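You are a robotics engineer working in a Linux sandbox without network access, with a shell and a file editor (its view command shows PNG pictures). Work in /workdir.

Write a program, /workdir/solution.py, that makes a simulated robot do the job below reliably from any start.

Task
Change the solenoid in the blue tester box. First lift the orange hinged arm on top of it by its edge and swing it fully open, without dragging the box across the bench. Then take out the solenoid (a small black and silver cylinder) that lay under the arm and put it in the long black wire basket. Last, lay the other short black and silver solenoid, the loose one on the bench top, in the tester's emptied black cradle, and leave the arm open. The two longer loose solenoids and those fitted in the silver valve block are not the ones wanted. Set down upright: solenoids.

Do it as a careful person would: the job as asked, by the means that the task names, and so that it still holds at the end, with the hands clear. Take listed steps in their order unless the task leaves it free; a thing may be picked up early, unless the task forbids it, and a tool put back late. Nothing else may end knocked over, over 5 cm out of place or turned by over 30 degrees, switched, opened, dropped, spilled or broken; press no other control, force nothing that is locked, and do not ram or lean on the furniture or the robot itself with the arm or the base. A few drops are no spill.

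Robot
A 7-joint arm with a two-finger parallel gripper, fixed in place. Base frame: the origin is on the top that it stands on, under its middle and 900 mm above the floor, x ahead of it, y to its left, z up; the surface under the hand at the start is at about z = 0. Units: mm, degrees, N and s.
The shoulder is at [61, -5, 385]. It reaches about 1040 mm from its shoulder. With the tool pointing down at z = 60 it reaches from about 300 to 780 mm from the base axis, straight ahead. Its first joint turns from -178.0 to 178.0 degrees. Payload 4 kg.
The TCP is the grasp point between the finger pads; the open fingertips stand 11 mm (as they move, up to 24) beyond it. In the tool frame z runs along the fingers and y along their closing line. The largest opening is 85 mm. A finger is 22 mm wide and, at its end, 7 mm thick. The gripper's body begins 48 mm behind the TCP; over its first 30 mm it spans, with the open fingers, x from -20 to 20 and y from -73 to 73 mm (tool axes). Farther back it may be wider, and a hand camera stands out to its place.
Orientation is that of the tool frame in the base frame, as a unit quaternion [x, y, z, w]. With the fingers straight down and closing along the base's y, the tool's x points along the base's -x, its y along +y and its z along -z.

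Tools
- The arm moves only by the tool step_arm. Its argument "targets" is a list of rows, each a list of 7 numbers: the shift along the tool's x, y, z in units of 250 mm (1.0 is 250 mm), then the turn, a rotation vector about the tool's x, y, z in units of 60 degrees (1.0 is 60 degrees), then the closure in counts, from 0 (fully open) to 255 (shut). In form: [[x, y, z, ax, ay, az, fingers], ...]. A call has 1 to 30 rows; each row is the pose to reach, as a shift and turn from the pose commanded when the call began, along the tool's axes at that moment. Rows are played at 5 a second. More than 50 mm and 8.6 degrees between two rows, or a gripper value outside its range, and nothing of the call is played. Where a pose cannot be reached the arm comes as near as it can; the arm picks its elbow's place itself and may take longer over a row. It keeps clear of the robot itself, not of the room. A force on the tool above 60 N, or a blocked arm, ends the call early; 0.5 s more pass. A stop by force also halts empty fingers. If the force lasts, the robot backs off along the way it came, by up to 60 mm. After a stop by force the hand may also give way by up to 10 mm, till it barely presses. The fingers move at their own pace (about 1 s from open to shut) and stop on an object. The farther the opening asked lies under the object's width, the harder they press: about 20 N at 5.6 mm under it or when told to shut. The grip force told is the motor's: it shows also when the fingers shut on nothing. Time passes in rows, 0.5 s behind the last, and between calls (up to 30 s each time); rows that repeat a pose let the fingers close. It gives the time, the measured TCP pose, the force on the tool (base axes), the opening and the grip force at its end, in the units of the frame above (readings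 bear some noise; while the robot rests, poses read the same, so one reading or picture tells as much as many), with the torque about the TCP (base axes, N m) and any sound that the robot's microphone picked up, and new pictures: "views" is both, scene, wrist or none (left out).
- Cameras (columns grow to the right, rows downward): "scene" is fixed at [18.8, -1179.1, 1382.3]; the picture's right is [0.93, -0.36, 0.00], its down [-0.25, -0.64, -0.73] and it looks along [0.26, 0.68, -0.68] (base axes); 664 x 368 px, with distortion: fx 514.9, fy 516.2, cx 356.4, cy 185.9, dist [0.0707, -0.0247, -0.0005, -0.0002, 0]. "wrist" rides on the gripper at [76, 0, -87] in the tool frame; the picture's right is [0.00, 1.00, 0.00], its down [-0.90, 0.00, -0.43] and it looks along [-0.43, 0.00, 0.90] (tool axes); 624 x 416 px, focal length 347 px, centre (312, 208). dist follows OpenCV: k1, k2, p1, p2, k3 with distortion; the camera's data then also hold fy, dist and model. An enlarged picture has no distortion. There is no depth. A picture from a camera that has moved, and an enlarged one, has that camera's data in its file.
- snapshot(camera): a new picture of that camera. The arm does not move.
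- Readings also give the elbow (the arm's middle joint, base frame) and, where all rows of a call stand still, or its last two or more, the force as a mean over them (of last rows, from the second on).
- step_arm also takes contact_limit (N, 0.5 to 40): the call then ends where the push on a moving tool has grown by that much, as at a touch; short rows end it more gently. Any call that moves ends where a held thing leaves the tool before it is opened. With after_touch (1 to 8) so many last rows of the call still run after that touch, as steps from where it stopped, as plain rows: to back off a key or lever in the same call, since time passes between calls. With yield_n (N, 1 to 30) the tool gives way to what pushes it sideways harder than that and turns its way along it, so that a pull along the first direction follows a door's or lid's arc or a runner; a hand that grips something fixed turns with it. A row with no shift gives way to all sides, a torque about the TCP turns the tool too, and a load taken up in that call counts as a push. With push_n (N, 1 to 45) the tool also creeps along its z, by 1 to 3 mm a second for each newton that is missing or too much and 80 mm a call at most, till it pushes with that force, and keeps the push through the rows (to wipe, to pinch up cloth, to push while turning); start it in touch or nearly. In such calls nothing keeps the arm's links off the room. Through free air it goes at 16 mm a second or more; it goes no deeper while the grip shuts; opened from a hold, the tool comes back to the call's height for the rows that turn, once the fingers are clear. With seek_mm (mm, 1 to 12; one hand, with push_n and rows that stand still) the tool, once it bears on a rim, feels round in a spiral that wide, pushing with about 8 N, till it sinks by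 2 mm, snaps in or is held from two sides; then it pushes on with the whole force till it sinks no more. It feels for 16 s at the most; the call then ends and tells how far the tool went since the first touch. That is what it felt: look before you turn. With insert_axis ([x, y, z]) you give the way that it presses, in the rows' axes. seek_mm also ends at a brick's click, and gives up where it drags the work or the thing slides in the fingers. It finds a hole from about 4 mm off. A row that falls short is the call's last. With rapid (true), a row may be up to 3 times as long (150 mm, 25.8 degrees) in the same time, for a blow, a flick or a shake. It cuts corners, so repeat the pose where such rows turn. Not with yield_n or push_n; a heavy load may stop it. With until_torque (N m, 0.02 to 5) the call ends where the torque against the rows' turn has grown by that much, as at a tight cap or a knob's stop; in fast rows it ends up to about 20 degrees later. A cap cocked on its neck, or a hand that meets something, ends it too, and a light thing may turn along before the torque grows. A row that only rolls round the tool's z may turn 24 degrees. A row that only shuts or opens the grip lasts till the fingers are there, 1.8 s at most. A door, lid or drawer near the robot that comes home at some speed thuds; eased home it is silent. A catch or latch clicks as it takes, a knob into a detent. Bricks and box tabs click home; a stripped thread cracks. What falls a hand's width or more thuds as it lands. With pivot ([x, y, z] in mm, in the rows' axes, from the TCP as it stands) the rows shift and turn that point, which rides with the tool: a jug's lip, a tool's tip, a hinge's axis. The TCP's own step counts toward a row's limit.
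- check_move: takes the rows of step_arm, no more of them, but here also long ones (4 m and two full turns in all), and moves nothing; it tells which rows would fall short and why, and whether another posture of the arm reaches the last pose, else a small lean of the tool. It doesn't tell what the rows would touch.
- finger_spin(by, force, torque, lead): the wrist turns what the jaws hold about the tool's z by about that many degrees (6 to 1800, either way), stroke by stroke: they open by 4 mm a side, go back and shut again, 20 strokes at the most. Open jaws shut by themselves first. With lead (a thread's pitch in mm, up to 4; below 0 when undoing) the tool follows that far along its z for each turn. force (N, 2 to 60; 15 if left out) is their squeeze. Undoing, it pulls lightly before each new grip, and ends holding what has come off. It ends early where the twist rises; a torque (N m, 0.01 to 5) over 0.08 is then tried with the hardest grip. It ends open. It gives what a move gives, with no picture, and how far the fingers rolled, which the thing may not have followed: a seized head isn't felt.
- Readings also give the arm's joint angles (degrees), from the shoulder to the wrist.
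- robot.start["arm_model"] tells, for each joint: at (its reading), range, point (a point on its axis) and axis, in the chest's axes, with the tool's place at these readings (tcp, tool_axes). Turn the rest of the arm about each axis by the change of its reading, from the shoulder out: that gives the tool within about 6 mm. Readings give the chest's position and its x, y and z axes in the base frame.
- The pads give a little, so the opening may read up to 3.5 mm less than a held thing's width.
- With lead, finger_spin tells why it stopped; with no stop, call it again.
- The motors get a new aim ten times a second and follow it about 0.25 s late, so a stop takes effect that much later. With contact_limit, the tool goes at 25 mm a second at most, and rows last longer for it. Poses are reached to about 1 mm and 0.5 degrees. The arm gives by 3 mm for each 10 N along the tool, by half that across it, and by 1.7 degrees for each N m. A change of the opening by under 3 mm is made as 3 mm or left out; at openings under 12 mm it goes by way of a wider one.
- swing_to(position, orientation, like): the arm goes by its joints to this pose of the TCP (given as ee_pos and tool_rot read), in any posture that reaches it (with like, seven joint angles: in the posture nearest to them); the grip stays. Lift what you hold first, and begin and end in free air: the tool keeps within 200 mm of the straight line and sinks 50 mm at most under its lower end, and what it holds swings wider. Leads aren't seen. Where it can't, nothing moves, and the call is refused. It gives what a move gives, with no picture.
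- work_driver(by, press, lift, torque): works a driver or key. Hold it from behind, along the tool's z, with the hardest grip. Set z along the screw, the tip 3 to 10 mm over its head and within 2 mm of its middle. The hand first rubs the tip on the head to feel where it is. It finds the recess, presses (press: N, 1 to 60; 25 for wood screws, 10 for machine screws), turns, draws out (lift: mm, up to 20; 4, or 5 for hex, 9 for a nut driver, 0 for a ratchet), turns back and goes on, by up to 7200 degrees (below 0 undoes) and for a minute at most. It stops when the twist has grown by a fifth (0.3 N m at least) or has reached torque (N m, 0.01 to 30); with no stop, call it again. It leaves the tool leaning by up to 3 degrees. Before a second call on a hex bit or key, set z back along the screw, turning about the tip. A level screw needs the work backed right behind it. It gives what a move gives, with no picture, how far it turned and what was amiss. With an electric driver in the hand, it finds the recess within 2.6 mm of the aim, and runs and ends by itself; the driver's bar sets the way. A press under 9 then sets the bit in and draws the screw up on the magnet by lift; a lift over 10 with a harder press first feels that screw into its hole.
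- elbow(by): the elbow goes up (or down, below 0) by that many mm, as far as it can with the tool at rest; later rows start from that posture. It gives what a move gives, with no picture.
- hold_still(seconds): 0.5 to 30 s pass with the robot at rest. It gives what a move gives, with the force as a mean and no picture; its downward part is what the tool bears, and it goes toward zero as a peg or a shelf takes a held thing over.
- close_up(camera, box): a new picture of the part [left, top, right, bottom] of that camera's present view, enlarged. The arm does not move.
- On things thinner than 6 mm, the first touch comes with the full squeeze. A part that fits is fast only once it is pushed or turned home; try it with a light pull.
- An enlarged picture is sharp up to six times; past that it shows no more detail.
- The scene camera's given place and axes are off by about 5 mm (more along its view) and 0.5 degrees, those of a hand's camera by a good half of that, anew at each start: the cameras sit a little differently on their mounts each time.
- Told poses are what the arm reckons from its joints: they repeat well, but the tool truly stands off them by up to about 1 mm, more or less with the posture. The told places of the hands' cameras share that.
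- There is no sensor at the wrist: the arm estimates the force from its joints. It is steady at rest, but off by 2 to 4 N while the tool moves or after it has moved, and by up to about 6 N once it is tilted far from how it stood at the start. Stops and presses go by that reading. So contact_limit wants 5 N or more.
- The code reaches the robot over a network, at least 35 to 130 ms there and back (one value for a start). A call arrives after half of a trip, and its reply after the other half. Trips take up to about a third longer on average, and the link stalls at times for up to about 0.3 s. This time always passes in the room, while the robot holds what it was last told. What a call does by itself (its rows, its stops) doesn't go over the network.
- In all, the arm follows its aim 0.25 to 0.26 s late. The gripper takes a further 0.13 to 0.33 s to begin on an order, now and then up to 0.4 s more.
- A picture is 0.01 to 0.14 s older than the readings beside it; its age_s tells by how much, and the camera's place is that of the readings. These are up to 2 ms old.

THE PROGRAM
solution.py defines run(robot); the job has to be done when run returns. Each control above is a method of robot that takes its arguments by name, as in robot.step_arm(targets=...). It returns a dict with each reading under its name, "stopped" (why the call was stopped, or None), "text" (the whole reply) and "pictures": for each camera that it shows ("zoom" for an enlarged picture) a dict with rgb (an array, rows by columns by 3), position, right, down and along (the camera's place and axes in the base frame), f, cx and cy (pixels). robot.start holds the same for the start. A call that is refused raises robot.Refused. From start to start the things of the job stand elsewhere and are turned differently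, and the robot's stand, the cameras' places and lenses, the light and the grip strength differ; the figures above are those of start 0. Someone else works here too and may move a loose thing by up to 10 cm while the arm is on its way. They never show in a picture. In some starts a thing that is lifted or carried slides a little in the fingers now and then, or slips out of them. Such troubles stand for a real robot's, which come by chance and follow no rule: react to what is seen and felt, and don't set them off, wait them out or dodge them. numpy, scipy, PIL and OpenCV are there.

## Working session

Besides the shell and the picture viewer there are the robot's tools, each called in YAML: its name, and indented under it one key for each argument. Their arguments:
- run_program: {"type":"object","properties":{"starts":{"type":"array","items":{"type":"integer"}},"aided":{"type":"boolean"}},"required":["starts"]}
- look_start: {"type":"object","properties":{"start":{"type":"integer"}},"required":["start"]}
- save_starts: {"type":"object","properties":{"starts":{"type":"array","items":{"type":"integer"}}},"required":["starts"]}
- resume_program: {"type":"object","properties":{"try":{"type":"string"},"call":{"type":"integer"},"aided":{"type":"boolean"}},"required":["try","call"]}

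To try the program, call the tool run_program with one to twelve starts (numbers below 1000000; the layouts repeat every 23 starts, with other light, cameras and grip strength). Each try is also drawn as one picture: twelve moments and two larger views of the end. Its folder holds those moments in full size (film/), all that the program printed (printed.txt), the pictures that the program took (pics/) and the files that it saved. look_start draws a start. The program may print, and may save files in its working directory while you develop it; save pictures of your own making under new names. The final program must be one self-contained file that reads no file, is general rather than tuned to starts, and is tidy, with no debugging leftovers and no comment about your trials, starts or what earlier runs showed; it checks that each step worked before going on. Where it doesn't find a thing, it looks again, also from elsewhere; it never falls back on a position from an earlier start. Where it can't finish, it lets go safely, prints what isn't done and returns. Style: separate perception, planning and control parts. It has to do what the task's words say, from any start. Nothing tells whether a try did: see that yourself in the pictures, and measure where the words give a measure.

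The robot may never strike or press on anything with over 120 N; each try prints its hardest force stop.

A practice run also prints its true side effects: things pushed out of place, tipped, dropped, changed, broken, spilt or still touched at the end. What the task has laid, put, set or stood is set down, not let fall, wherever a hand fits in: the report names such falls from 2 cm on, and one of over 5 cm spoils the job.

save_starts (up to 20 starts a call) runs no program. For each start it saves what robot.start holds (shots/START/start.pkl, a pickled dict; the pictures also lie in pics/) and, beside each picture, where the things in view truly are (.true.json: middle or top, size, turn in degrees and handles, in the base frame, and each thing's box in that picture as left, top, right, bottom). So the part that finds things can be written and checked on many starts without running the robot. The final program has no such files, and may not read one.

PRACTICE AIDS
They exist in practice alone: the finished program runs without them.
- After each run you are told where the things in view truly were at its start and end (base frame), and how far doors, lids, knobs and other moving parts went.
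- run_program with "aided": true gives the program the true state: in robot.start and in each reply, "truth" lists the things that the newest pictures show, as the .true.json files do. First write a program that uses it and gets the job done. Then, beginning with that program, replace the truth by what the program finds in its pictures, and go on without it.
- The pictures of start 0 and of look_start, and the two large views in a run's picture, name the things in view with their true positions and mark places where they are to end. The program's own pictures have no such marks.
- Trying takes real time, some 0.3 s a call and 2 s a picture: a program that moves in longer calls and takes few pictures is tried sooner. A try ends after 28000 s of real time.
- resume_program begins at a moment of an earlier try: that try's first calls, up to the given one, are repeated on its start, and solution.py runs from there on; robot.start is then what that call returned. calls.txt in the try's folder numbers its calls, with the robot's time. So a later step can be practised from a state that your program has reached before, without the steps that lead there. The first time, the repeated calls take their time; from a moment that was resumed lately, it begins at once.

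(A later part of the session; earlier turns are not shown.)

```bash
cd /workdir; cat > summ2.py <<'E'
import pickle, json, sys, numpy as np
for s in range(40):
    d=pickle.load(open(f'shots/{s}/start.pkl','rb'))
    T={}
    for c in ('scene','wrist'):
        for t in json.load(open(f'shots/{s}/pics/000_{c}.true.json'))['things']: T.setdefault(t['name'],t)
    g=lambda n,k: (T[n][k][:2],T[n]['yaw']) if n in T else None
    print(s,g('solenoid tester','centre'),g('mesh basket','top'),g('lock-up solenoid','centre'),d['joint angles'][:3])
E
python3 summ2.py
python3 - <<'E'
import cv2, numpy as np
for k,rng in enumerate([range(0,6),range(6,12),range(12,18),range(18,24)]):
    ims=[cv2.imread(f'/workdir/shots/{s}/pics/000_scene.png') for s in rng]
    for s,im in zip(rng,ims): cv2.putText(im,str(s),(5,20),0,0.7,(0,255,255),2)
    cv2.imwrite(f'/workdir/m_scene{k}.png',np.vstack([np.hstack(ims[i:i+2]) for i in (0,2,4)]))
    ims=[cv2.imread(f'/workdir/shots/{s}/pics/000_wrist.png') for s in rng]
    for s,im in zip(rng,ims): cv2.putText(im,str(s),(5,20),0,0.7,(0,255,255),2)
    cv2.imwrite(f'/workdir/m_wrist{k}.png',np.vstack([np.hstack(ims[i:i+2]) for i in (0,2,4)]))
E
```

```text
0 ([438.0, 198.0], -45.0) ([802.0, -19.0], 173.0) ([335.0, -179.0], -96.0) [15.6, 15.1, -25.8]
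1 ([509.0, 57.0], -45.0) ([868.0, -75.0], -57.0) ([219.0, -417.0], -57.0) [0.0, 27.3, 37.9]
2 ([509.0, 57.0], -45.0) ([920.0, -75.0], -38.0) ([302.0, -225.0], 80.0) [27.9, 31.1, 49.0]
3 ([544.0, 92.0], -45.0) ([952.0, -55.0], 149.0) ([218.0, -317.0], -9.0) [-14.3, 14.4, 26.4]
4 ([580.0, 57.0], -45.0) ([916.0, -106.0], -30.0) ([294.0, -270.0], -81.0) [-0.4, 12.5, 24.2]
5 ([438.0, 198.0], -45.0) ([875.0, 51.0], -42.0) ([350.0, -166.0], -55.0) [2.3, 13.2, 25.2]
6 ([544.0, 21.0], -45.0) None ([321.0, -246.0], -54.0) [-10.0, 20.3, 27.2]
7 ([544.0, 92.0], -45.0) ([890.0, -99.0], -25.0) ([173.0, -226.0], 136.0) [-29.1, 36.4, -67.0]
8 ([509.0, 57.0], -45.0) ([969.0, -99.0], -46.0) ([216.0, -212.0], -36.0) [47.3, 17.2, -2.9]
9 ([544.0, 92.0], -45.0) ([914.0, -107.0], 147.0) ([503.0, -326.0], -50.0) [5.4, 14.0, -35.3]
10 ([474.0, 92.0], -45.0) None ([187.0, -361.0], 38.0) [120.3, -43.8, 79.2]
11 ([509.0, 57.0], -45.0) None ([346.0, -534.0], -33.0) [-24.2, 26.6, 24.4]
12 ([509.0, 57.0], -45.0) ([833.0, -171.0], -59.0) ([218.0, -186.0], -138.0) [120.8, -44.0, 80.2]
13 ([544.0, 21.0], -45.0) ([914.0, -174.0], -30.0) ([202.0, -391.0], 91.0) [-44.8, 19.5, 5.6]
14 ([509.0, 57.0], -45.0) ([875.0, -109.0], 104.0) ([421.0, -365.0], 90.0) [-26.4, 25.1, 20.5]
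15 ([509.0, 57.0], -45.0) None ([148.0, -318.0], 2.0) [44.0, 15.8, -3.6]
16 ([438.0, 127.0], -45.0) ([898.0, -28.0], -46.0) ([269.0, -396.0], -16.0) [42.7, 17.6, -4.0]
17 ([509.0, 57.0], -45.0) ([969.0, -99.0], -46.0) ([327.0, -241.0], -25.0) [118.7, -45.9, 80.5]
18 ([544.0, 21.0], -45.0) ([956.0, -143.0], -35.0) ([298.0, -355.0], -119.0) [-50.6, 29.3, -80.2]
19 ([544.0, 92.0], -45.0) ([871.0, -94.0], -83.0) ([433.0, -320.0], 41.0) [-8.8, 23.6, 29.4]
20 ([509.0, 57.0], -45.0) ([819.0, -160.0], 122.0) ([480.0, -382.0], -89.0) [-2.4, 29.6, -41.0]
21 ([544.0, 21.0], -45.0) None ([376.0, -497.0], -130.0) [-24.6, 26.5, 24.4]
22 ([370.0, 450.0], 0.0) ([779.0, 474.0], -171.0) ([367.0, 100.0], -127.0) [33.8, 14.1, -9.9]
23 ([438.0, 198.0], -45.0) ([802.0, -20.0], 173.0) ([335.0, -179.0], -96.0) [58.7, 18.0, -2.6]
24 ([509.0, 57.0], -45.0) ([868.0, -75.0], -57.0) ([219.0, -417.0], -57.0) [-46.1, 40.7, -93.5]
25 ([509.0, 57.0], -45.0) ([920.0, -75.0], -38.0) ([302.0, -225.0], 80.0) [35.2, 26.2, -6.6]
26 ([544.0, 92.0], -45.0) None ([218.0, -317.0], -9.0) [-130.6, -37.8, -76.2]
27 ([580.0, 57.0], -45.0) ([916.0, -106.0], -30.0) ([294.0, -270.0], -81.0) [-14.0, 26.1, 25.0]
28 ([438.0, 198.0], -45.0) None ([350.0, -166.0], -55.0) [73.4, 16.3, 11.8]
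29 ([544.0, 21.0], -45.0) None ([321.0, -246.0], -54.0) [-46.7, 41.1, -93.8]
30 ([544.0, 92.0], -45.0) ([890.0, -99.0], -25.0) ([172.0, -226.0], 136.0) [49.0, 16.0, -5.3]
31 ([509.0, 57.0], -45.0) ([969.0, -99.0], -46.0) ([216.0, -212.0], -36.0) [-38.1, 24.7, -63.7]
32 ([544.0, 92.0], -45.0) None ([503.0, -326.0], -50.0) [-0.4, 15.7, 36.7]
33 ([474.0, 92.0], -45.0) ([851.0, -83.0], 130.0) ([187.0, -361.0], 38.0) [0.5, 16.7, -34.7]
34 ([509.0, 57.0], -45.0) ([880.0, -60.0], -61.0) ([346.0, -534.0], -33.0) [-31.0, 24.8, -69.5]
35 ([509.0, 57.0], -45.0) ([833.0, -171.0], -59.0) ([218.0, -186.0], -138.0) [6.3, 30.4, -33.0]
36 ([544.0, 21.0], -45.0) None ([202.0, -391.0], 91.0) [-53.9, 18.0, 3.2]
37 ([509.0, 57.0], -45.0) ([875.0, -109.0], 104.0) ([421.0, -365.0], 90.0) [-46.4, 36.1, -81.9]
38 ([509.0, 57.0], -45.0) ([875.0, -100.0], 120.0) ([148.0, -318.0], 2.0) [1.8, 28.8, -38.2]
39 ([438.0, 127.0], -45.0) ([898.0, -28.0], -46.0) ([269.0, -395.0], -16.0) [-31.0, 15.9, -60.5]
```

View /workdir/m_scene0.png

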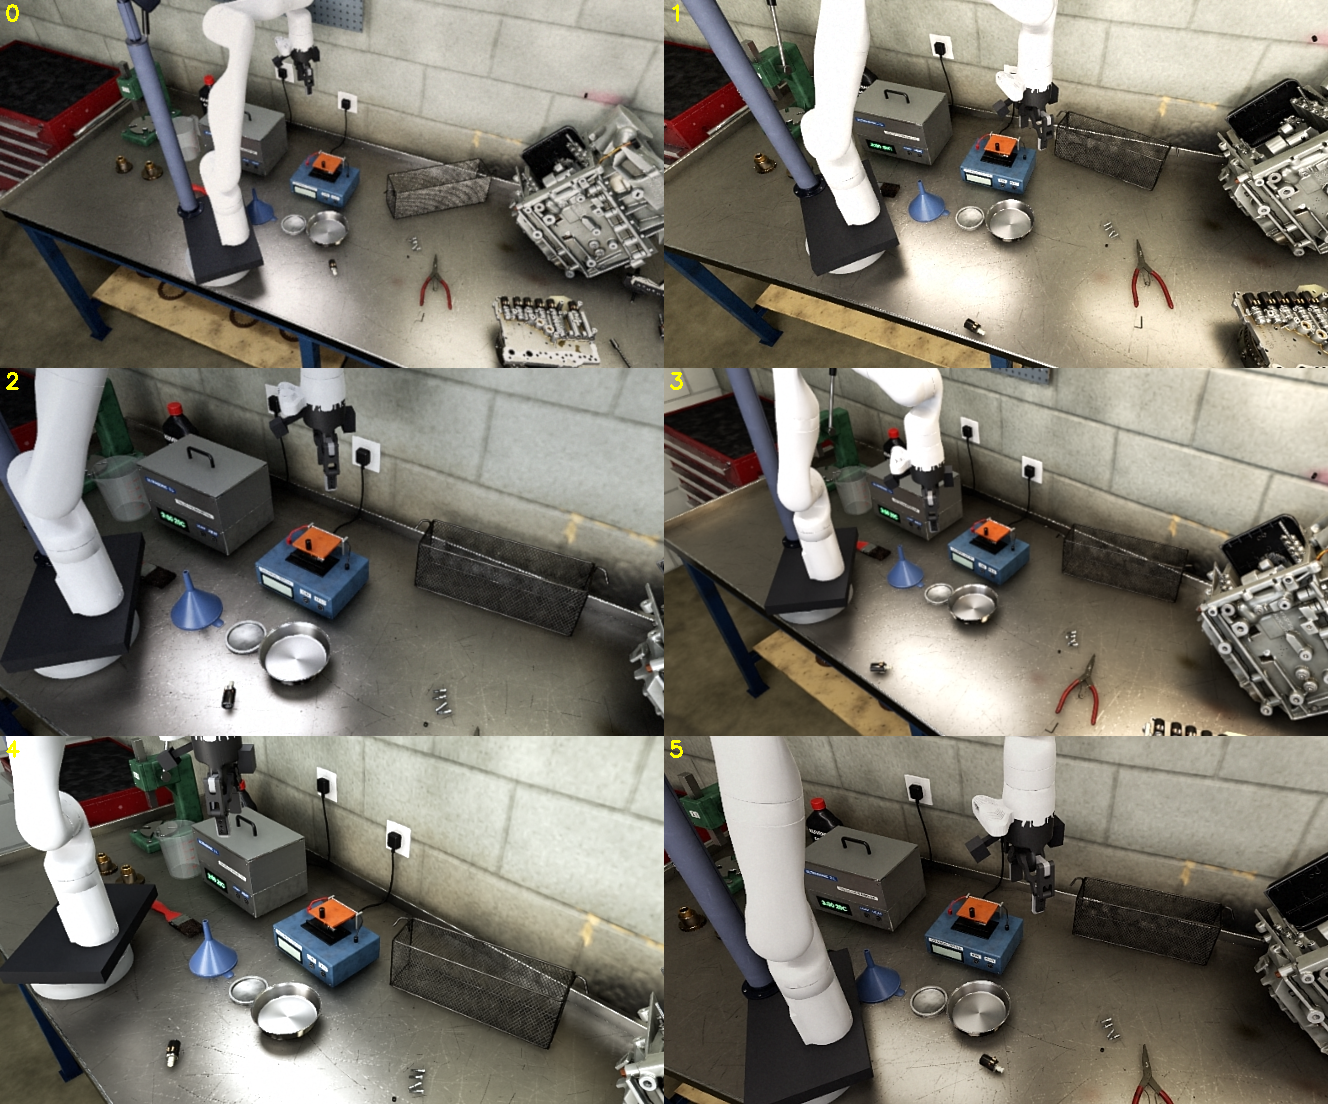

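View /workdir/m_wrist0.png

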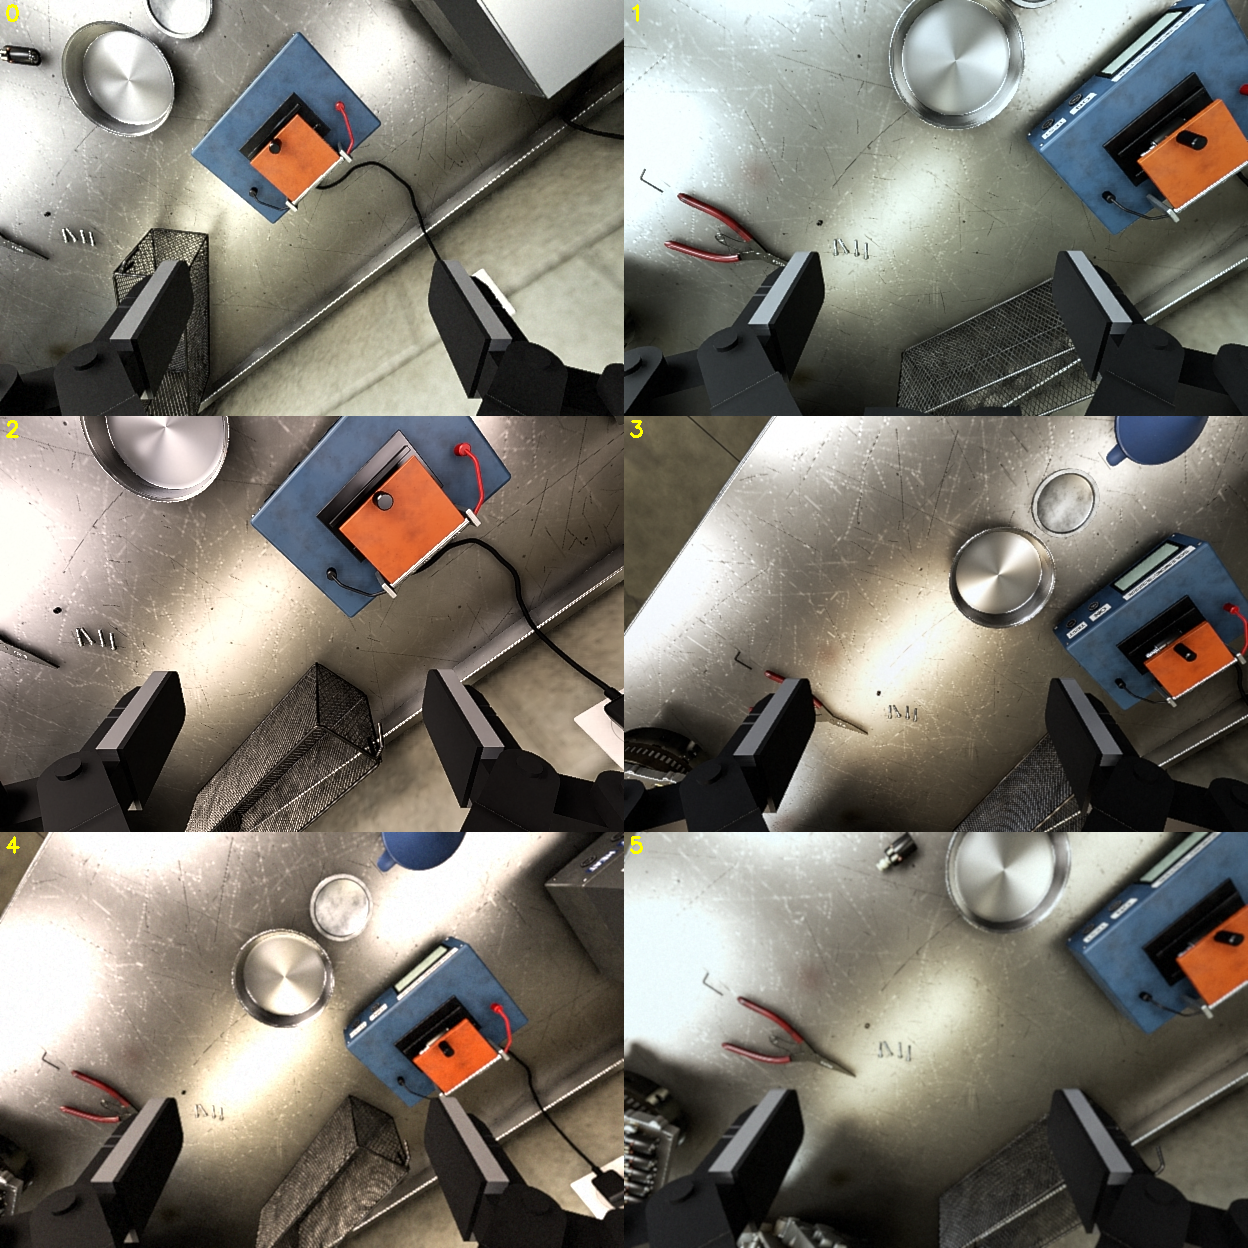

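View /workdir/m_scene1.png

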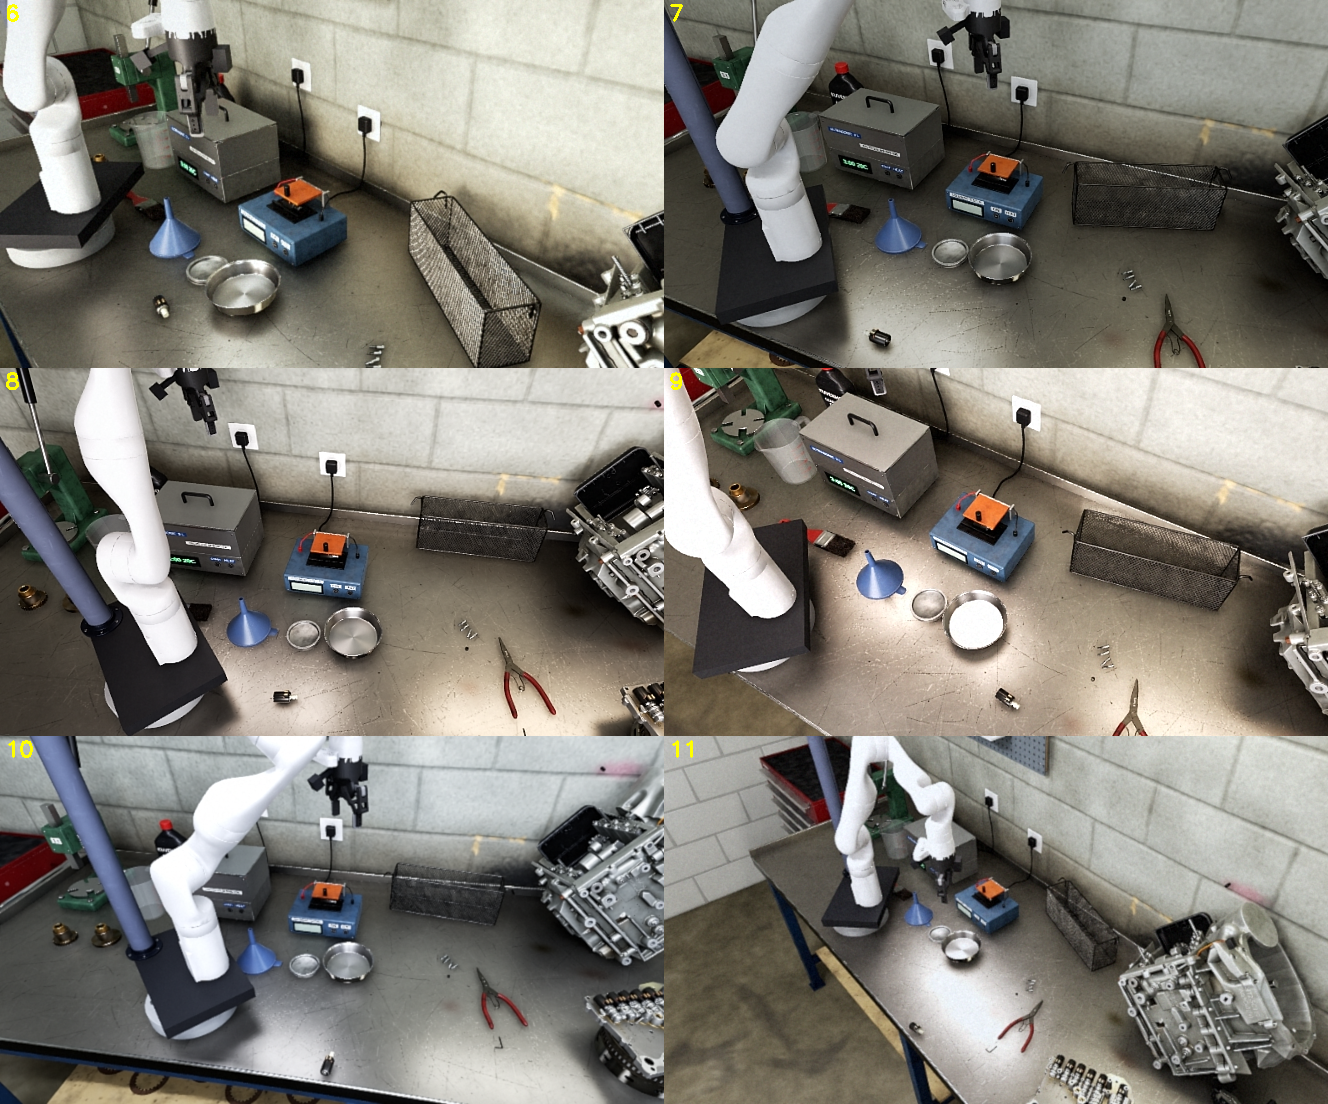

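View /workdir/m_scene3.png

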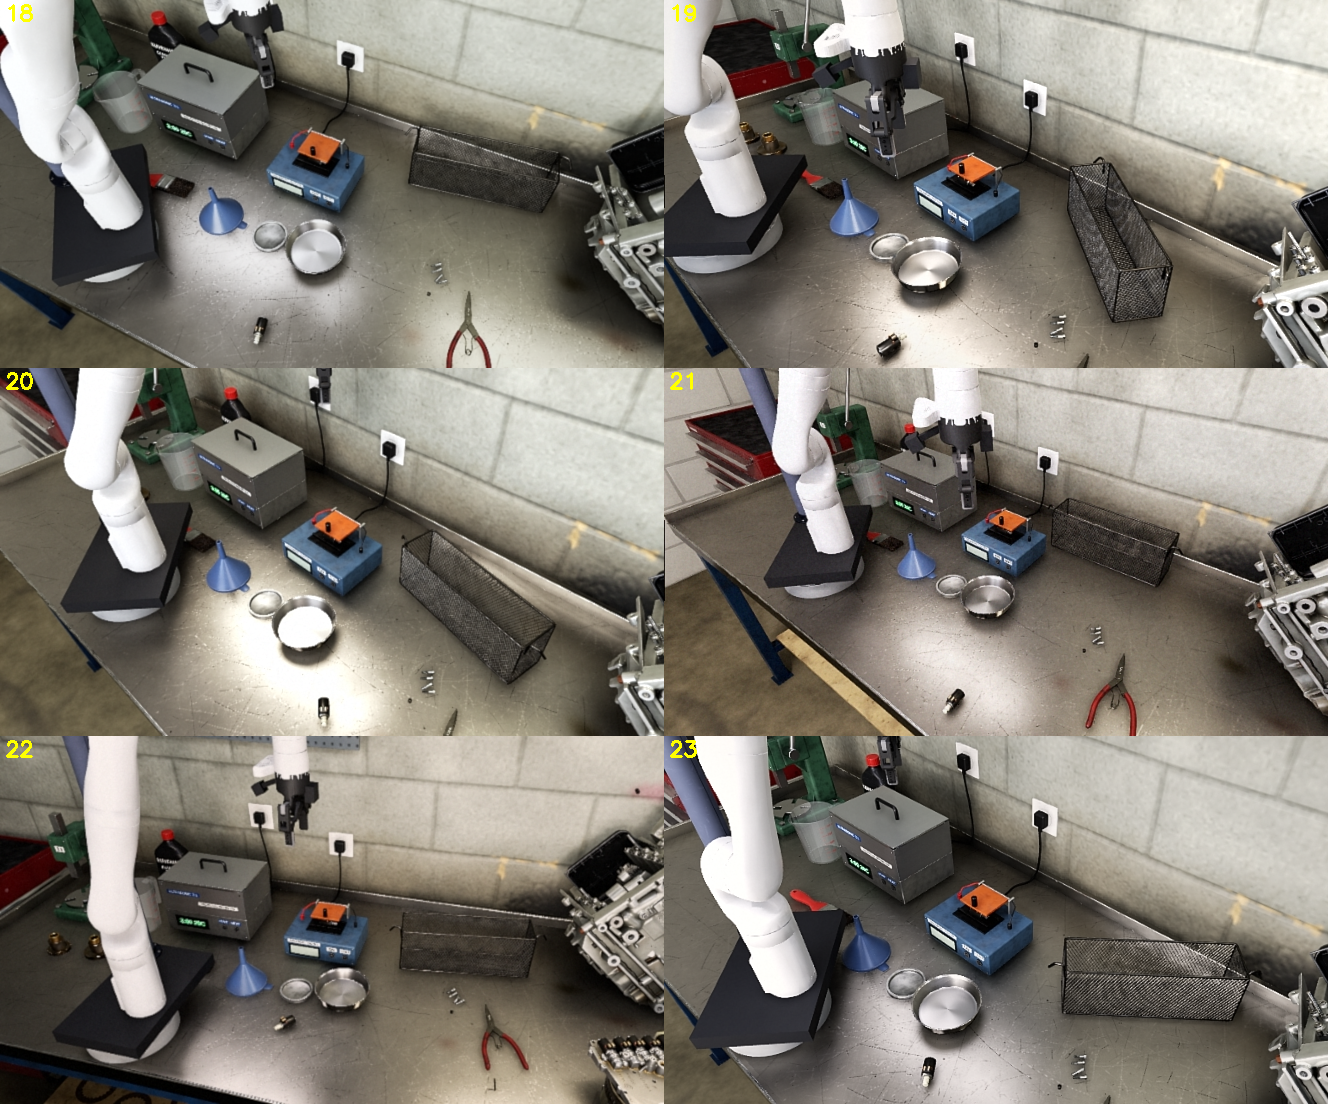

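```bash
mkdir -p /workdir/dev; cd /workdir/dev; cat > lib0.py <<'E'
import numpy as np, json, pickle
from scipy.spatial.transform import Rotation as Rot, Slerp
import cv2
CAM=np.array([76.,0,-87.])
def unit(v): v=np.asarray(v,float); return v/np.linalg.norm(v)
def frame(z,x):
    z=unit(z); x=np.asarray(x,float); x=unit(x-z*(x@z)); return np.column_stack([x,np.cross(z,x),z])
def hd(a): a=np.radians(a); return np.array([np.cos(a),np.sin(a),0.])
class Arm:
    def __init__(s,robot):
        s.r=robot; s.last=robot.start; s.grip=0; s.sync(); s.T={}; s.note(robot.start); s.n=0
    def note(s,o):
        for t in o.get('truth',[]) or []: s.T[t['name']]=t
    def sync(s):
        s.p=np.array(s.last['ee_pos'],float); s.R=Rot.from_quat(s.last['tool_rot']).as_matrix()
    def rows(s,poses,grip):
        out=[]
        for p,R in poses:
            out.append([*map(float,s.R.T@(p-s.p)/250),*map(float,Rot.from_matrix(s.R.T@R).as_rotvec(degrees=True)/60),int(grip)])
        return out
    def play(s,poses,grip=None,views='none',**kw):
        if grip is not None: s.grip=grip
        for i in range(0,len(poses),30):
            ch=poses[i:i+30]
            o=s.r.step_arm(targets=s.rows(ch,s.grip),views=views if i+30>=len(poses) else 'none',**kw)
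            s.last=o; s.note(o)
            if o['stopped']:
                print('STOP',o['text']); s.sync(); return o
            s.p,s.R=ch[-1]
            e=np.linalg.norm(np.array(o['ee_pos'])-s.p)
            if e>3: print('short',e,o['text']); s.sync()
        return o
    def line(s,p,R,mm=45,deg=8,p0=None,R0=None):
        p=np.asarray(p,float); p0=s.p if p0 is None else p0; R0=s.R if R0 is None else R0
        rv=Rot.from_matrix(R0.T@R).as_rotvec()
        n=max(1,int(np.ceil(max(np.linalg.norm(p-p0)/mm,np.degrees(np.linalg.norm(rv))/deg))))
        return [(p0+(p-p0)*k/n,R0@Rot.from_rotvec(rv*k/n).as_matrix()) for k in range(1,n+1)]
    def go(s,p,R=None,mm=45,deg=8,hold=0,**kw):
        R=s.R if R is None else R
        L=s.line(p,R,mm,deg); return s.play(L+[L[-1]]*hold,**kw)
    def look(s,target,along,dist,up,**kw):
        along=unit(along); right=unit(np.cross(along,up)); down=np.cross(along,right)
        C=np.column_stack([right,down,along]); Ct=np.column_stack([[0,1,0],[-.9025,0,-.4308],[-.4308,0,.9025]])
        R=Rot.from_matrix(C@Ct.T).as_matrix()
        return s.go(np.asarray(target)-along*dist-R@CAM,R,hold=1,views='wrist',**kw)
def proj(c,P):
    d=np.atleast_2d(P)-c['position']; z=d@c['along']
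    return np.stack([c['cx']+c['f']*(d@c['right'])/z,c['cy']+c['f']*(d@c['down'])/z],-1)
def zoom(robot,c,P,w):
    u,v=proj(c,P)[0]
    return robot.close_up(camera='wrist',box=[int(max(0,u-w)),int(max(0,v-w*2/3)),int(min(624,u+w)),int(min(416,v+w*2/3))])
E
cat > e1.py <<'E'
def run(robot):
    a=Arm(robot); T=a.T
    print(json.dumps(robot.start['truth']))
    c=np.array(T['tester cradle']['top']); yaw=T['tester cradle']['yaw']
    u=hd(yaw); v=hd(yaw+90); Z=np.array([0,0,1.])
    tgt=c+Z*25+v*15
    o=a.look(tgt,-Z,260,-v); print(o['text']); zoom(robot,o['pictures']['wrist'],tgt,110)
    o=a.look(tgt,-Z+v*0.8,260,Z); print(o['ee_pos'],o['joint angles']); zoom(robot,o['pictures']['wrist'],tgt,110)
    a.go(a.p+Z*100)
    o=a.look(tgt,-Z*.35+v,260,Z); print(o['ee_pos'],o['joint angles']); zoom(robot,o['pictures']['wrist'],tgt,110)
    a.go(a.p+Z*200)
    R=frame(-Z,-hd(0)); a.go([450,0,350],R)
    s=np.array(T['lock-up solenoid']['centre'])
    o=a.go(s+Z*100,frame(-Z,-hd(T['lock-up solenoid']['yaw']+90)),hold=1,views='both'); zoom(robot,o['pictures']['wrist'],s,70)
    o=a.go(s+Z*100,frame(-Z,-hd(T['lock-up solenoid']['yaw'])),hold=1,views='wrist'); zoom(robot,o['pictures']['wrist'],s,70)
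    a.go(a.p+Z*250)
    b=np.array(T['mesh basket']['top'])
    o=a.go(b+[-100,0,300],R,hold=1,views='both'); print(o['text'])
    cs=o['pictures']['scene']; p=proj(cs,a.p+Z*70)[0]
    robot.close_up(camera='scene',box=[int(p[0]-80),int(max(0,p[1]-55)),int(p[0]+80),int(p[1]+55)])
    p=proj(cs,b+Z*70)[0]
    robot.close_up(camera='scene',box=[int(p[0]-120),int(max(0,p[1]-80)),int(p[0]+120),int(p[1]+80)])
    p=proj(cs,tgt)[0]
    robot.close_up(camera='scene',box=[int(p[0]-55),int(max(0,p[1]-35)),int(p[0]+55),int(p[1]+35)])
E
cat lib0.py e1.py > ../solution.py
```

```text
(no output)
```

run_program:
  starts: [4]
  aided: true

```text
start 4: the program crashed; ended at 15 s after 11 calls; force stops 0; side effects: none; picture: runs/003_start4/film.png
truly, at the start (base frame, mm): probe arm middle [597.0, 74.0, 115.0], turned to 0.1 degrees (shut -9.0, open 106.0); spare solenoid middle [586.0, 51.0, 94.0], turned -45.0 degrees; mesh basket top [916.0, -106.0, 5.0], turned -30.0 degrees; lock-up solenoid middle [294.0, -270.0, 16.0], turned -81.0 degrees; tester cradle top [580.0, 57.0, 79.0], turned -45.0 degrees; solenoid tester middle [580.0, 57.0, 60.0], turned -45.0 degrees; tester on key middle [551.0, -29.0, 35.0], slid to -0.0 (shut 0.0, open 2.0); test key middle [579.0, -57.0, 35.0], slid to -0.0 (shut 0.0, open 2.0); steel parts dish middle [509.0, -170.0, 21.0], turned -45.0 degrees
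truly, at the end (base frame, mm): probe arm middle [597.0, 74.0, 115.0], turned to 0.1 degrees (shut -9.0, open 106.0); spare solenoid middle [586.0, 51.0, 94.0], turned -45.0 degrees; mesh basket top [916.0, -106.0, 5.0], turned -30.0 degrees; lock-up solenoid middle [294.0, -270.0, 16.0], turned -81.0 degrees; tester cradle top [580.0, 57.0, 79.0], turned -45.0 degrees; solenoid tester middle [580.0, 57.0, 60.0], turned -45.0 degrees; tester on key middle [551.0, -29.0, 35.0], slid to -0.0 (shut 0.0, open 2.0); test key middle [579.0, -57.0, 35.0], slid to -0.0 (shut 0.0, open 2.0)
truly, parts that move: probe arm turns from -9 (shut) to 106 (open) degrees: 0.1 at the start, 0.1 to 0.1 on the way, 0.1 at the end; tester on key slides from 0 (shut) to 2 (open) mm: -0 at the start, -0 to -0 on the way, -0 at the end; test key slides from 0 (shut) to 2 (open) mm: -0 at the start, -0 to -0 on the way, -0 at the end
short by 10.0 mm and 3.0 degrees)
joints allow a turn about the tool's z of: [230.0, -320.0]
chest position: [0.0, -0.2, 384.9]
chest axes: [[1.0, 0.0, 0.0], [0.0, 1.0, 0.0], [0.0, 0.0, 1.0]]
[545.1, 21.1, 309.2] [68.0, 63.2, 101.2, 145.0, 54.2, -64.1, -109.9]
short 152.85607609774624 time_s: 13.6
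ee_pos: [527.9, 17.1, 480.4]
tool_rot: [0.777, -0.453, 0.433, -0.058]
force: [2.2, -1.0, 1.6]
wrist_torque: [0.06, 0.32, 0.13]
grip_width: 85.3
grasp_force: 0.1
joint angles: [64.2, 75.4, 147.4, 118.5, 98.2, -91.5, -175.5]
elbow: [253.3, 359.9, 486.9]
out of reach, approached as far as the arm can: row 4 (row 4: joint 7 at its end (1 is at the shoulder); short by 3.0 mm and 3.0 degrees)
joints allow a turn about the tool's z of: [0.0, -360.0]
chest position: [0.0, -0.2, 384.9]
chest axes: [[1.0, 0.0, 0.0], [0.0, 1.0, 0.0], [0.0, 0.0, 1.0]]
short 513.3658929068039 time_s: 14.9
ee_pos: [524.9, 13.7, 476.2]
tool_rot: [0.776, -0.461, 0.427, -0.057]
force: [1.4, -0.8, 0.3]
wrist_torque: [-0.06, 0.03, 0.16]
grip_width: 85.3
grasp_force: 0.1
joint angles: [56.8, 79.9, 153.9, 118.6, 95.4, -102.9, -175.1]
elbow: [301.8, 336.9, 456.0]
out of reach, approached as far as the arm can: row 1 (row 1: joint 7 at its end (1 is at the shoulder); short by 29.0 mm and 7.0 degrees)
joints allow a turn about the tool's z of: [0.0, -350.0]
chest position: [0.0, -0.2, 384.9]
chest axes: [[1.0, 0.0, 0.0], [0.0, 1.0, 0.0], [0.0, 0.0, 1.0]]
Traceback (most recent call last):
  File "solution.py", line 65, in run
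    o=a.go(s+Z*100,frame(-Z,-hd(T['lock-up solenoid']['yaw']+90)),hold=1,views='both'); zoom(robot,o['pictures']['wrist'],s,70)
                                                                                        ~~~~^^^^^^^^^^^^^^^^^^^^^^^^^^^^^^^^^^^
  File "solution.py", line 51, in zoom
    return robot.close_up(camera='wrist',box=[int(max(0,u-w)),int(max(0,v-w*2/3)),int(min(624,u+w)),int(min(416,v+w*2/3))])
           ~~~~~~~~~~~~~~^^^^^^^^^^^^^^^^^^^^^^^^^^^^^^^^^^^^^^^^^^^^^^^^^^^^^^^^^^^^^^^^^^^^^^^^^^^^^^^^^^^^^^^^^^^^^^^^^^
Refused: 774 is not a number from 0 to 624
```

```bash
cd /workdir; ls -R runs/003_start4; cat runs/003_start4/calls.txt | cut -c1-250; cat runs/003_start4/printed.txt | cut -c1-400 | head -70
```

```text
runs/003_start4:
calls.txt
film
film.png
pics
printed.txt
solution.py

runs/003_start4/film:
00_0s.png
01_0s.png
02_7s.png
03_7s.png
04_7s.png
05_14s.png
06_14s.png
07_15s.png
08_15s.png
09_15s.png
10_15s.png
11_15s.png

runs/003_start4/pics:
000_scene.json
000_scene.png
000_wrist.json
000_wrist.png
001_wrist.json
001_wrist.png
002_zoom.json
002_zoom.png
003_wrist.json
003_wrist.png
005_zoom.json
005_zoom.png
007_wrist.json
007_wrist.png
008_zoom.json
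008_zoom.png
012_scene.json
012_scene.png
012_wrist.json
012_wrist.png
1 2.5 s step_arm
2 2.7 s close_up
3 7.3 s step_arm
4 7.4 s close_up
5 8.7 s step_arm
6 9.7 s step_arm
7 9.8 s close_up
8 11.6 s step_arm
9 13.6 s step_arm
10 14.9 s step_arm
[{"name": "probe arm", "centre": [597.0, 74.0, 115.0], "handles": [[573.0, 50.0, 133.0]], "moves": "turns", "axis": [-0.71, 0.71, 0.0], "pivot": [626.0, 103.0, 113.0], "now": 0.1, "shut_open": [-9.0, 106.0]}, {"name": "spare solenoid", "centre": [586.0, 51.0, 94.0], "size": [51.0, 24.0, 31.0], "yaw": -45.0, "tilt": 0, "foot_top_z": [79.0, 110.0]}, {"name": "mesh basket", "top": [916.0, -106.0, 5.0
time_s: 2.5
ee_pos: [612.7, 89.7, 252.1]
tool_rot: [-0.374, 0.9, -0.084, -0.205]
force: [0.3, 0.6, 0.2]
wrist_torque: [-0.11, -0.05, 0.15]
grip_width: 85.3
grasp_force: 0.0
joint angles: [19.7, 60.2, 12.8, 41.7, 2.8, 100.4, -146.1]
elbow: [406.0, 118.2, 593.0]
joints allow a turn about the tool's z of: [30.0, -340.0]
chest position: [0.0, -0.2, 384.9]
chest axes: [[1.0, 0.0001, 0.0], [-0.0001, 1.0, 0.0], [0.0, 0.0, 1.0]]
short 61.229687314819756 time_s: 7.3
ee_pos: [548.5, 25.4, 221.5]
tool_rot: [0.856, -0.249, 0.451, -0.049]
force: [0.0, 1.4, 0.4]
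wrist_torque: [-0.19, -0.06, -0.04]
grip_width: 85.3
grasp_force: 0.0
joint angles: [65.6, 78.1, 89.4, 144.9, 41.4, -66.9, -116.7]
elbow: [240.9, 371.0, 465.0]
out of reach, approached as far as the arm can: row 15 (row 15: joint 4 at its end (1 is at the shoulder); short by 6.0 mm and 7.0 degrees)
joints allow a turn about the tool's z of: [220.0, -340.0]
chest position: [0.0, -0.2, 384.9]
chest axes: [[1.0, 0.0, 0.0], [0.0, 1.0, 0.0], [0.0, 0.0, 1.0]]
[548.5, 25.4, 221.5] [65.6, 78.1, 89.4, 144.9, 41.4, -66.9, -116.7]
short 204.2339684669722 time_s: 9.7
ee_pos: [545.1, 21.1, 309.2]
tool_rot: [0.85, -0.224, 0.472, -0.062]
force: [2.4, 1.6, 0.2]
wrist_torque: [-0.24, -0.04, 0.06]
grip_width: 85.3
grasp_force: 0.0
joint angles: [68.0, 63.2, 101.2, 145.0, 54.2, -64.1, -109.9]
elbow: [214.0, 345.9, 569.0]
out of reach, approached as far as the arm can: row 1 (row 1: joint 4 at its end (1 is at the shoulder); short by 10.0 mm and 3.0 degrees)
joints allow a turn about the tool's z of: [230.0, -320.0]
chest position: [0.0, -0.2, 384.9]
chest axes: [[1.0, 0.0, 0.0], [0.0, 1.0, 0.0], [0.0, 0.0, 1.0]]
[545.1, 21.1, 309.2] [68.0, 63.2, 101.2, 145.0, 54.2, -64.1, -109.9]
short 152.85607609774624 time_s: 13.6
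ee_pos: [527.9, 17.1, 480.4]
tool_rot: [0.777, -0.453, 0.433, -0.058]
force: [2.2, -1.0, 1.6]
wrist_torque: [0.06, 0.32, 0.13]
grip_width: 85.3
grasp_force: 0.1
joint angles: [64.2, 75.4, 147.4, 118.5, 98.2, -91.5, -175.5]
elbow: [253.3, 359.9, 486.9]
out of reach, approached as far as the arm can: row 4 (row 4: joint 7 at its end (1 is at the shoulder); short by 3.0 mm and 3.0 degrees)
joints allow a turn about the tool's z of: [0.0, -360.0]
chest position: [0.0, -0.2, 384.9]
chest axes: [[1.0, 0.0, 0.0], [0.0, 1.0, 0.0], [0.0, 0.0, 1.0]]
short 513.3658929068039 time_s: 14.9
ee_pos: [524.9, 13.7, 476.2]
tool_rot: [0.776, -0.461, 0.427, -0.057]
force: [1.4, -0.8, 0.3]
wrist_torque: [-0.06, 0.03, 0.16]
grip_width: 85.3
grasp_force: 0.1
joint angles: [56.8, 79.9, 153.9, 118.6, 95.4, -102.9, -175.1]
elbow: [301.8, 336.9, 456.0]
out of reach, approached as far as the arm can: row 1 (row 1: joint 7 at its end (1 is at the shoulder); short by 29.0 mm and 7.0 degrees)
joints allow a turn about the tool's z of: [0.0, -350.0]
chest position: [0.0, -0.2, 384.9]
chest axes: [[1.0, 0.0, 0.0], [0.0, 1.0, 0.0], [0.0, 0.0, 1.0]]
Traceback (most recent call last):
```

View /workdir/runs/003_start4/film.png

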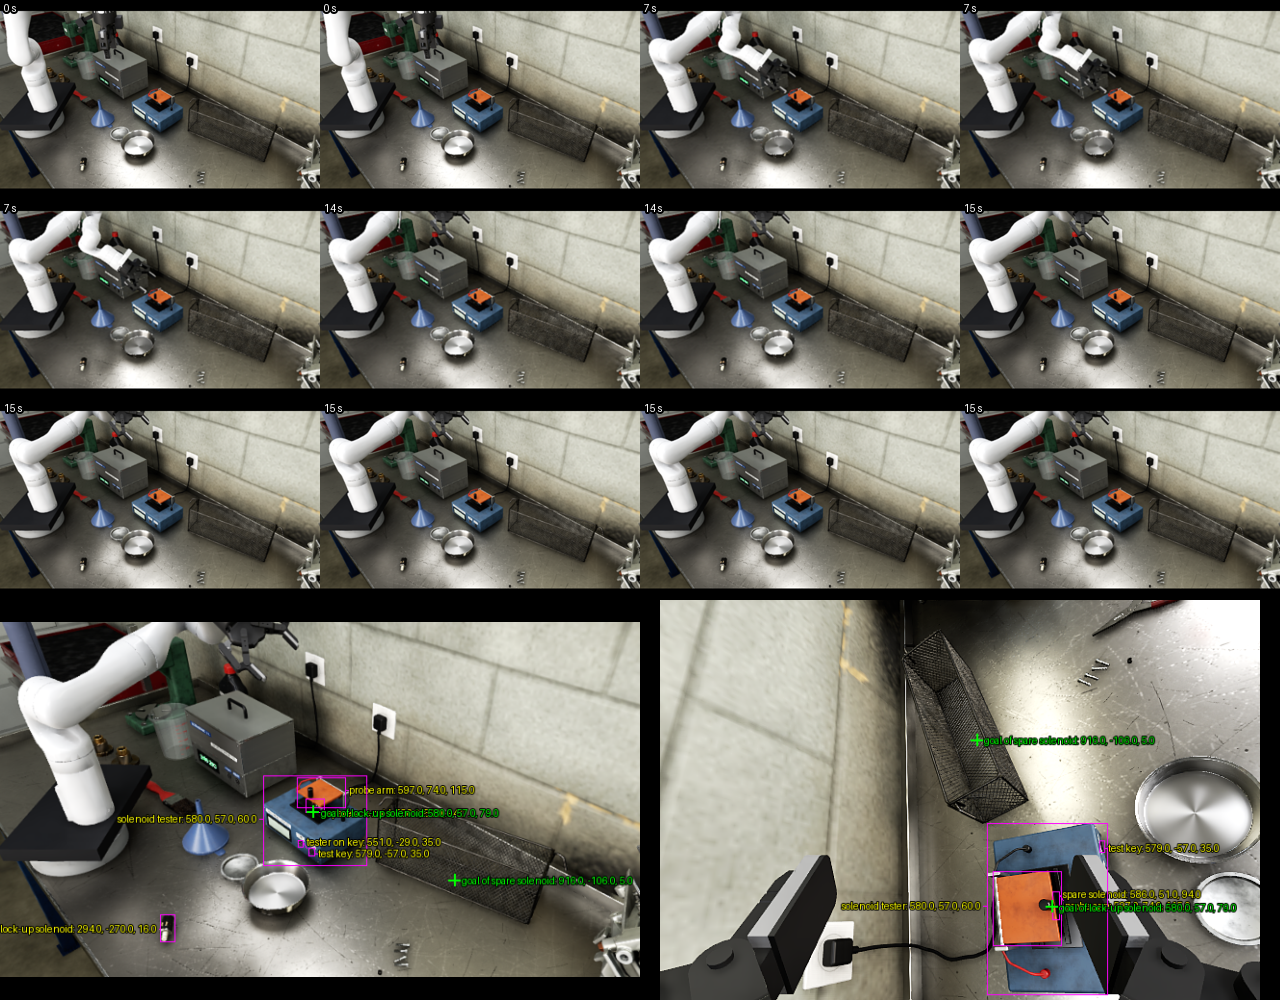

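View /workdir/runs/003_start4/pics/002_zoom.png

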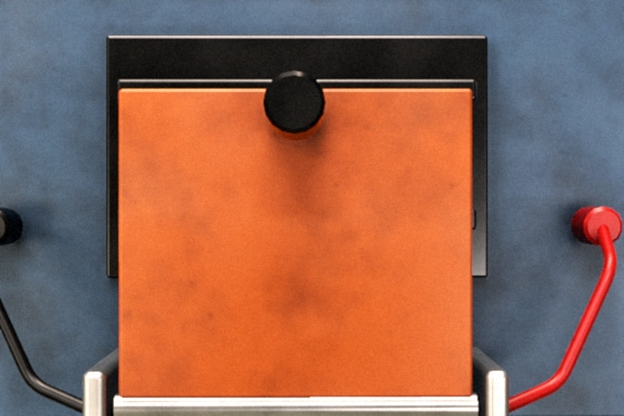

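View /workdir/runs/003_start4/pics/005_zoom.png

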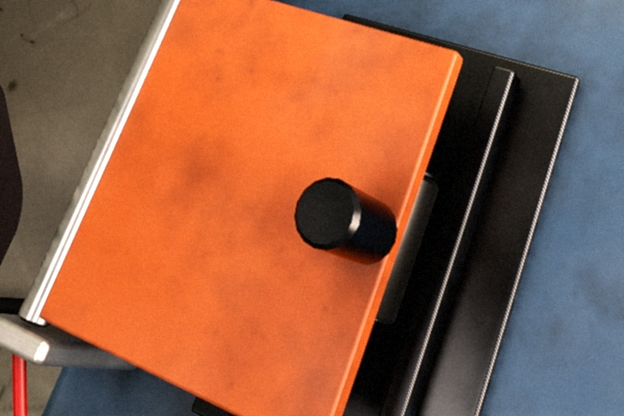

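```bash
cd /workdir; cat runs/003_start4/pics/002_zoom.json; echo; cat runs/003_start4/pics/001_wrist.json; echo; python3 - <<'E'
import pickle
for s in (0,1,10,22):
    d=pickle.load(open(f'shots/{s}/start.pkl','rb')); print(d['arm_model']); print(d['chest position'],d['chest axes'])
E
```

```text
{"position": [590.9, 66.4, 363.2], "right": [-0.7081, 0.7061, 0.002], "down": [0.7061, 0.7082, -0.002], "along": [-0.0028, 0.0, -1.0], "f": 983.0, "cx": 312.0, "cy": 205.2, "age_s": 0.09}
{"position": [590.9, 66.7, 363.2], "right": [-0.7086, 0.7056, 0.0018], "down": [0.7056, 0.7086, -0.0024], "along": [-0.003, -0.0004, -1.0], "f": 346.6, "cx": 312.0, "cy": 208.0, "age_s": 0.064}
{'at': [15.6, 15.11, -25.81, 81.53, 6.53, 84.88, 138.8], 'range': [[-175.0, 175.0], [-126.0, 126.0], [-175.0, 175.0], [2.0, 145.0], [-175.0, 175.0], [-117.0, 117.0], [-175.0, 175.0]], 'point': [[60.0, 0.0, -128.3], [61.4, -5.2, 0.0], [116.0, 3.4, 203.1], [164.7, 23.0, 407.0], [316.7, 164.6, 389.0], [395.9, 234.2, 379.5], [395.7, 234.3, 212.0]], 'axis': [[0.0, 0.0, 1.0], [-0.2689, 0.9632, 0.0], [-0.251, -0.0701, -0.9654], [-0.647, 0.754, 0.1135], [-0.7491, -0.6563, 0.0899], [-0.659, 0.7521, 0.0003], [0.0007, 0.0002, 1.0]], 'slides': [False, False, False, False, False, False, False], 'tcp': [395.6, 234.3, 70.0], 'tool_axes': [[-1.0, -0.0004, 0.0007], [-0.0004, 1.0, -0.0002], [-0.0007, -0.0002, -1.0]]}
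[0.0, 0.1, 384.9] [[1.0, 0.0004, 0.0], [-0.0004, 1.0, 0.0], [0.0, 0.0, 1.0]]
{'at': [-0.04, 27.26, 37.93, 83.94, -17.04, 74.56, -140.51], 'range': [[-175.0, 175.0], [-126.0, 126.0], [-175.0, 175.0], [2.0, 145.0], [-175.0, 175.0], [-117.0, 117.0], [-175.0, 175.0]], 'point': [[60.0, 0.0, -128.3], [60.0, -5.4, 0.0], [156.3, -11.8, 187.1], [256.2, -6.9, 372.3], [415.0, -129.3, 315.2], [494.1, -194.0, 287.1], [494.4, -193.8, 119.6]], 'axis': [[0.0, 0.0, 1.0], [0.0007, 1.0, 0.0], [-0.458, 0.0003, -0.889], [0.5469, 0.7884, -0.2815], [-0.7452, 0.6117, 0.2654], [0.6347, 0.7728, 0.0011], [-0.0014, -0.0002, 1.0]], 'slides': [False, False, False, False, False, False, False], 'tcp': [494.6, -193.8, -22.4], 'tool_axes': [[-1.0, -0.0016, -0.0014], [-0.0016, 1.0, 0.0002], [0.0014, 0.0002, -1.0]]}
[0.1, 0.1, 384.7] [[1.0, 0.0004, 0.0], [-0.0004, 1.0, 0.0], [0.0, 0.0, 1.0]]
{'at': [120.29, -43.76, 79.19, 89.13, 43.36, 98.03, 142.4], 'range': [[-175.0, 175.0], [-126.0, 126.0], [-175.0, 175.0], [2.0, 145.0], [-175.0, 175.0], [-117.0, 117.0], [-175.0, 175.0]], 'point': [[60.0, 0.0, -128.3], [64.6, 2.7, 0.0], [143.5, -119.7, 152.0], [213.6, -242.1, 308.3], [373.9, -113.0, 341.9], [457.0, -49.0, 356.8], [457.1, -48.8, 189.4]], 'axis': [[0.0, 0.0, 1.0], [-0.8635, -0.5044, 0.0], [-0.3488, 0.5972, -0.7223], [-0.5198, 0.518, 0.6793], [-0.785, -0.6033, -0.1407], [-0.6093, 0.793, -0.0006], [-0.0012, -0.0002, 1.0]], 'slides': [False, False, False, False, False, False, False], 'tcp': [457.2, -48.8, 47.3], 'tool_axes': [[-1.0, 0.0011, -0.0012], [0.0011, 1.0, 0.0002], [0.0012, 0.0002, -1.0]]}
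[0.0, 0.1, 384.7] [[1.0, 0.0004, 0.0], [-0.0004, 1.0, 0.0], [0.0, 0.0, 1.0]]
{'at': [33.8, 14.13, -9.87, 80.31, 2.42, 85.77, 136.41], 'range': [[-175.0, 175.0], [-126.0, 126.0], [-175.0, 175.0], [2.0, 145.0], [-175.0, 175.0], [-117.0, 117.0], [-175.0, 175.0]], 'point': [[60.0, 0.0, -128.3], [63.0, -4.5, 0.0], [109.2, 18.8, 204.1], [147.5, 52.0, 408.3], [293.8, 199.9, 393.2], [370.2, 272.8, 385.4], [370.1, 272.9, 218.0]], 'axis': [[0.0, 0.0, 1.0], [-0.5563, 0.831, 0.0], [-0.2028, -0.1358, -0.9698], [-0.6862, 0.7262, 0.0419], [-0.7227, -0.6872, 0.0737], [-0.6891, 0.7247, -0.0002], [-0.0002, 0.0001, 1.0]], 'slides': [False, False, False, False, False, False, False], 'tcp': [370.1, 272.9, 75.9], 'tool_axes': [[-1.0, 0.0005, -0.0002], [0.0005, 1.0, -0.0001], [0.0002, -0.0001, -1.0]]}
[-0.1, 0.0, 384.8] [[1.0, 0.0, 0.0], [0.0, 1.0, 0.0], [0.0, 0.0, 1.0]]
```

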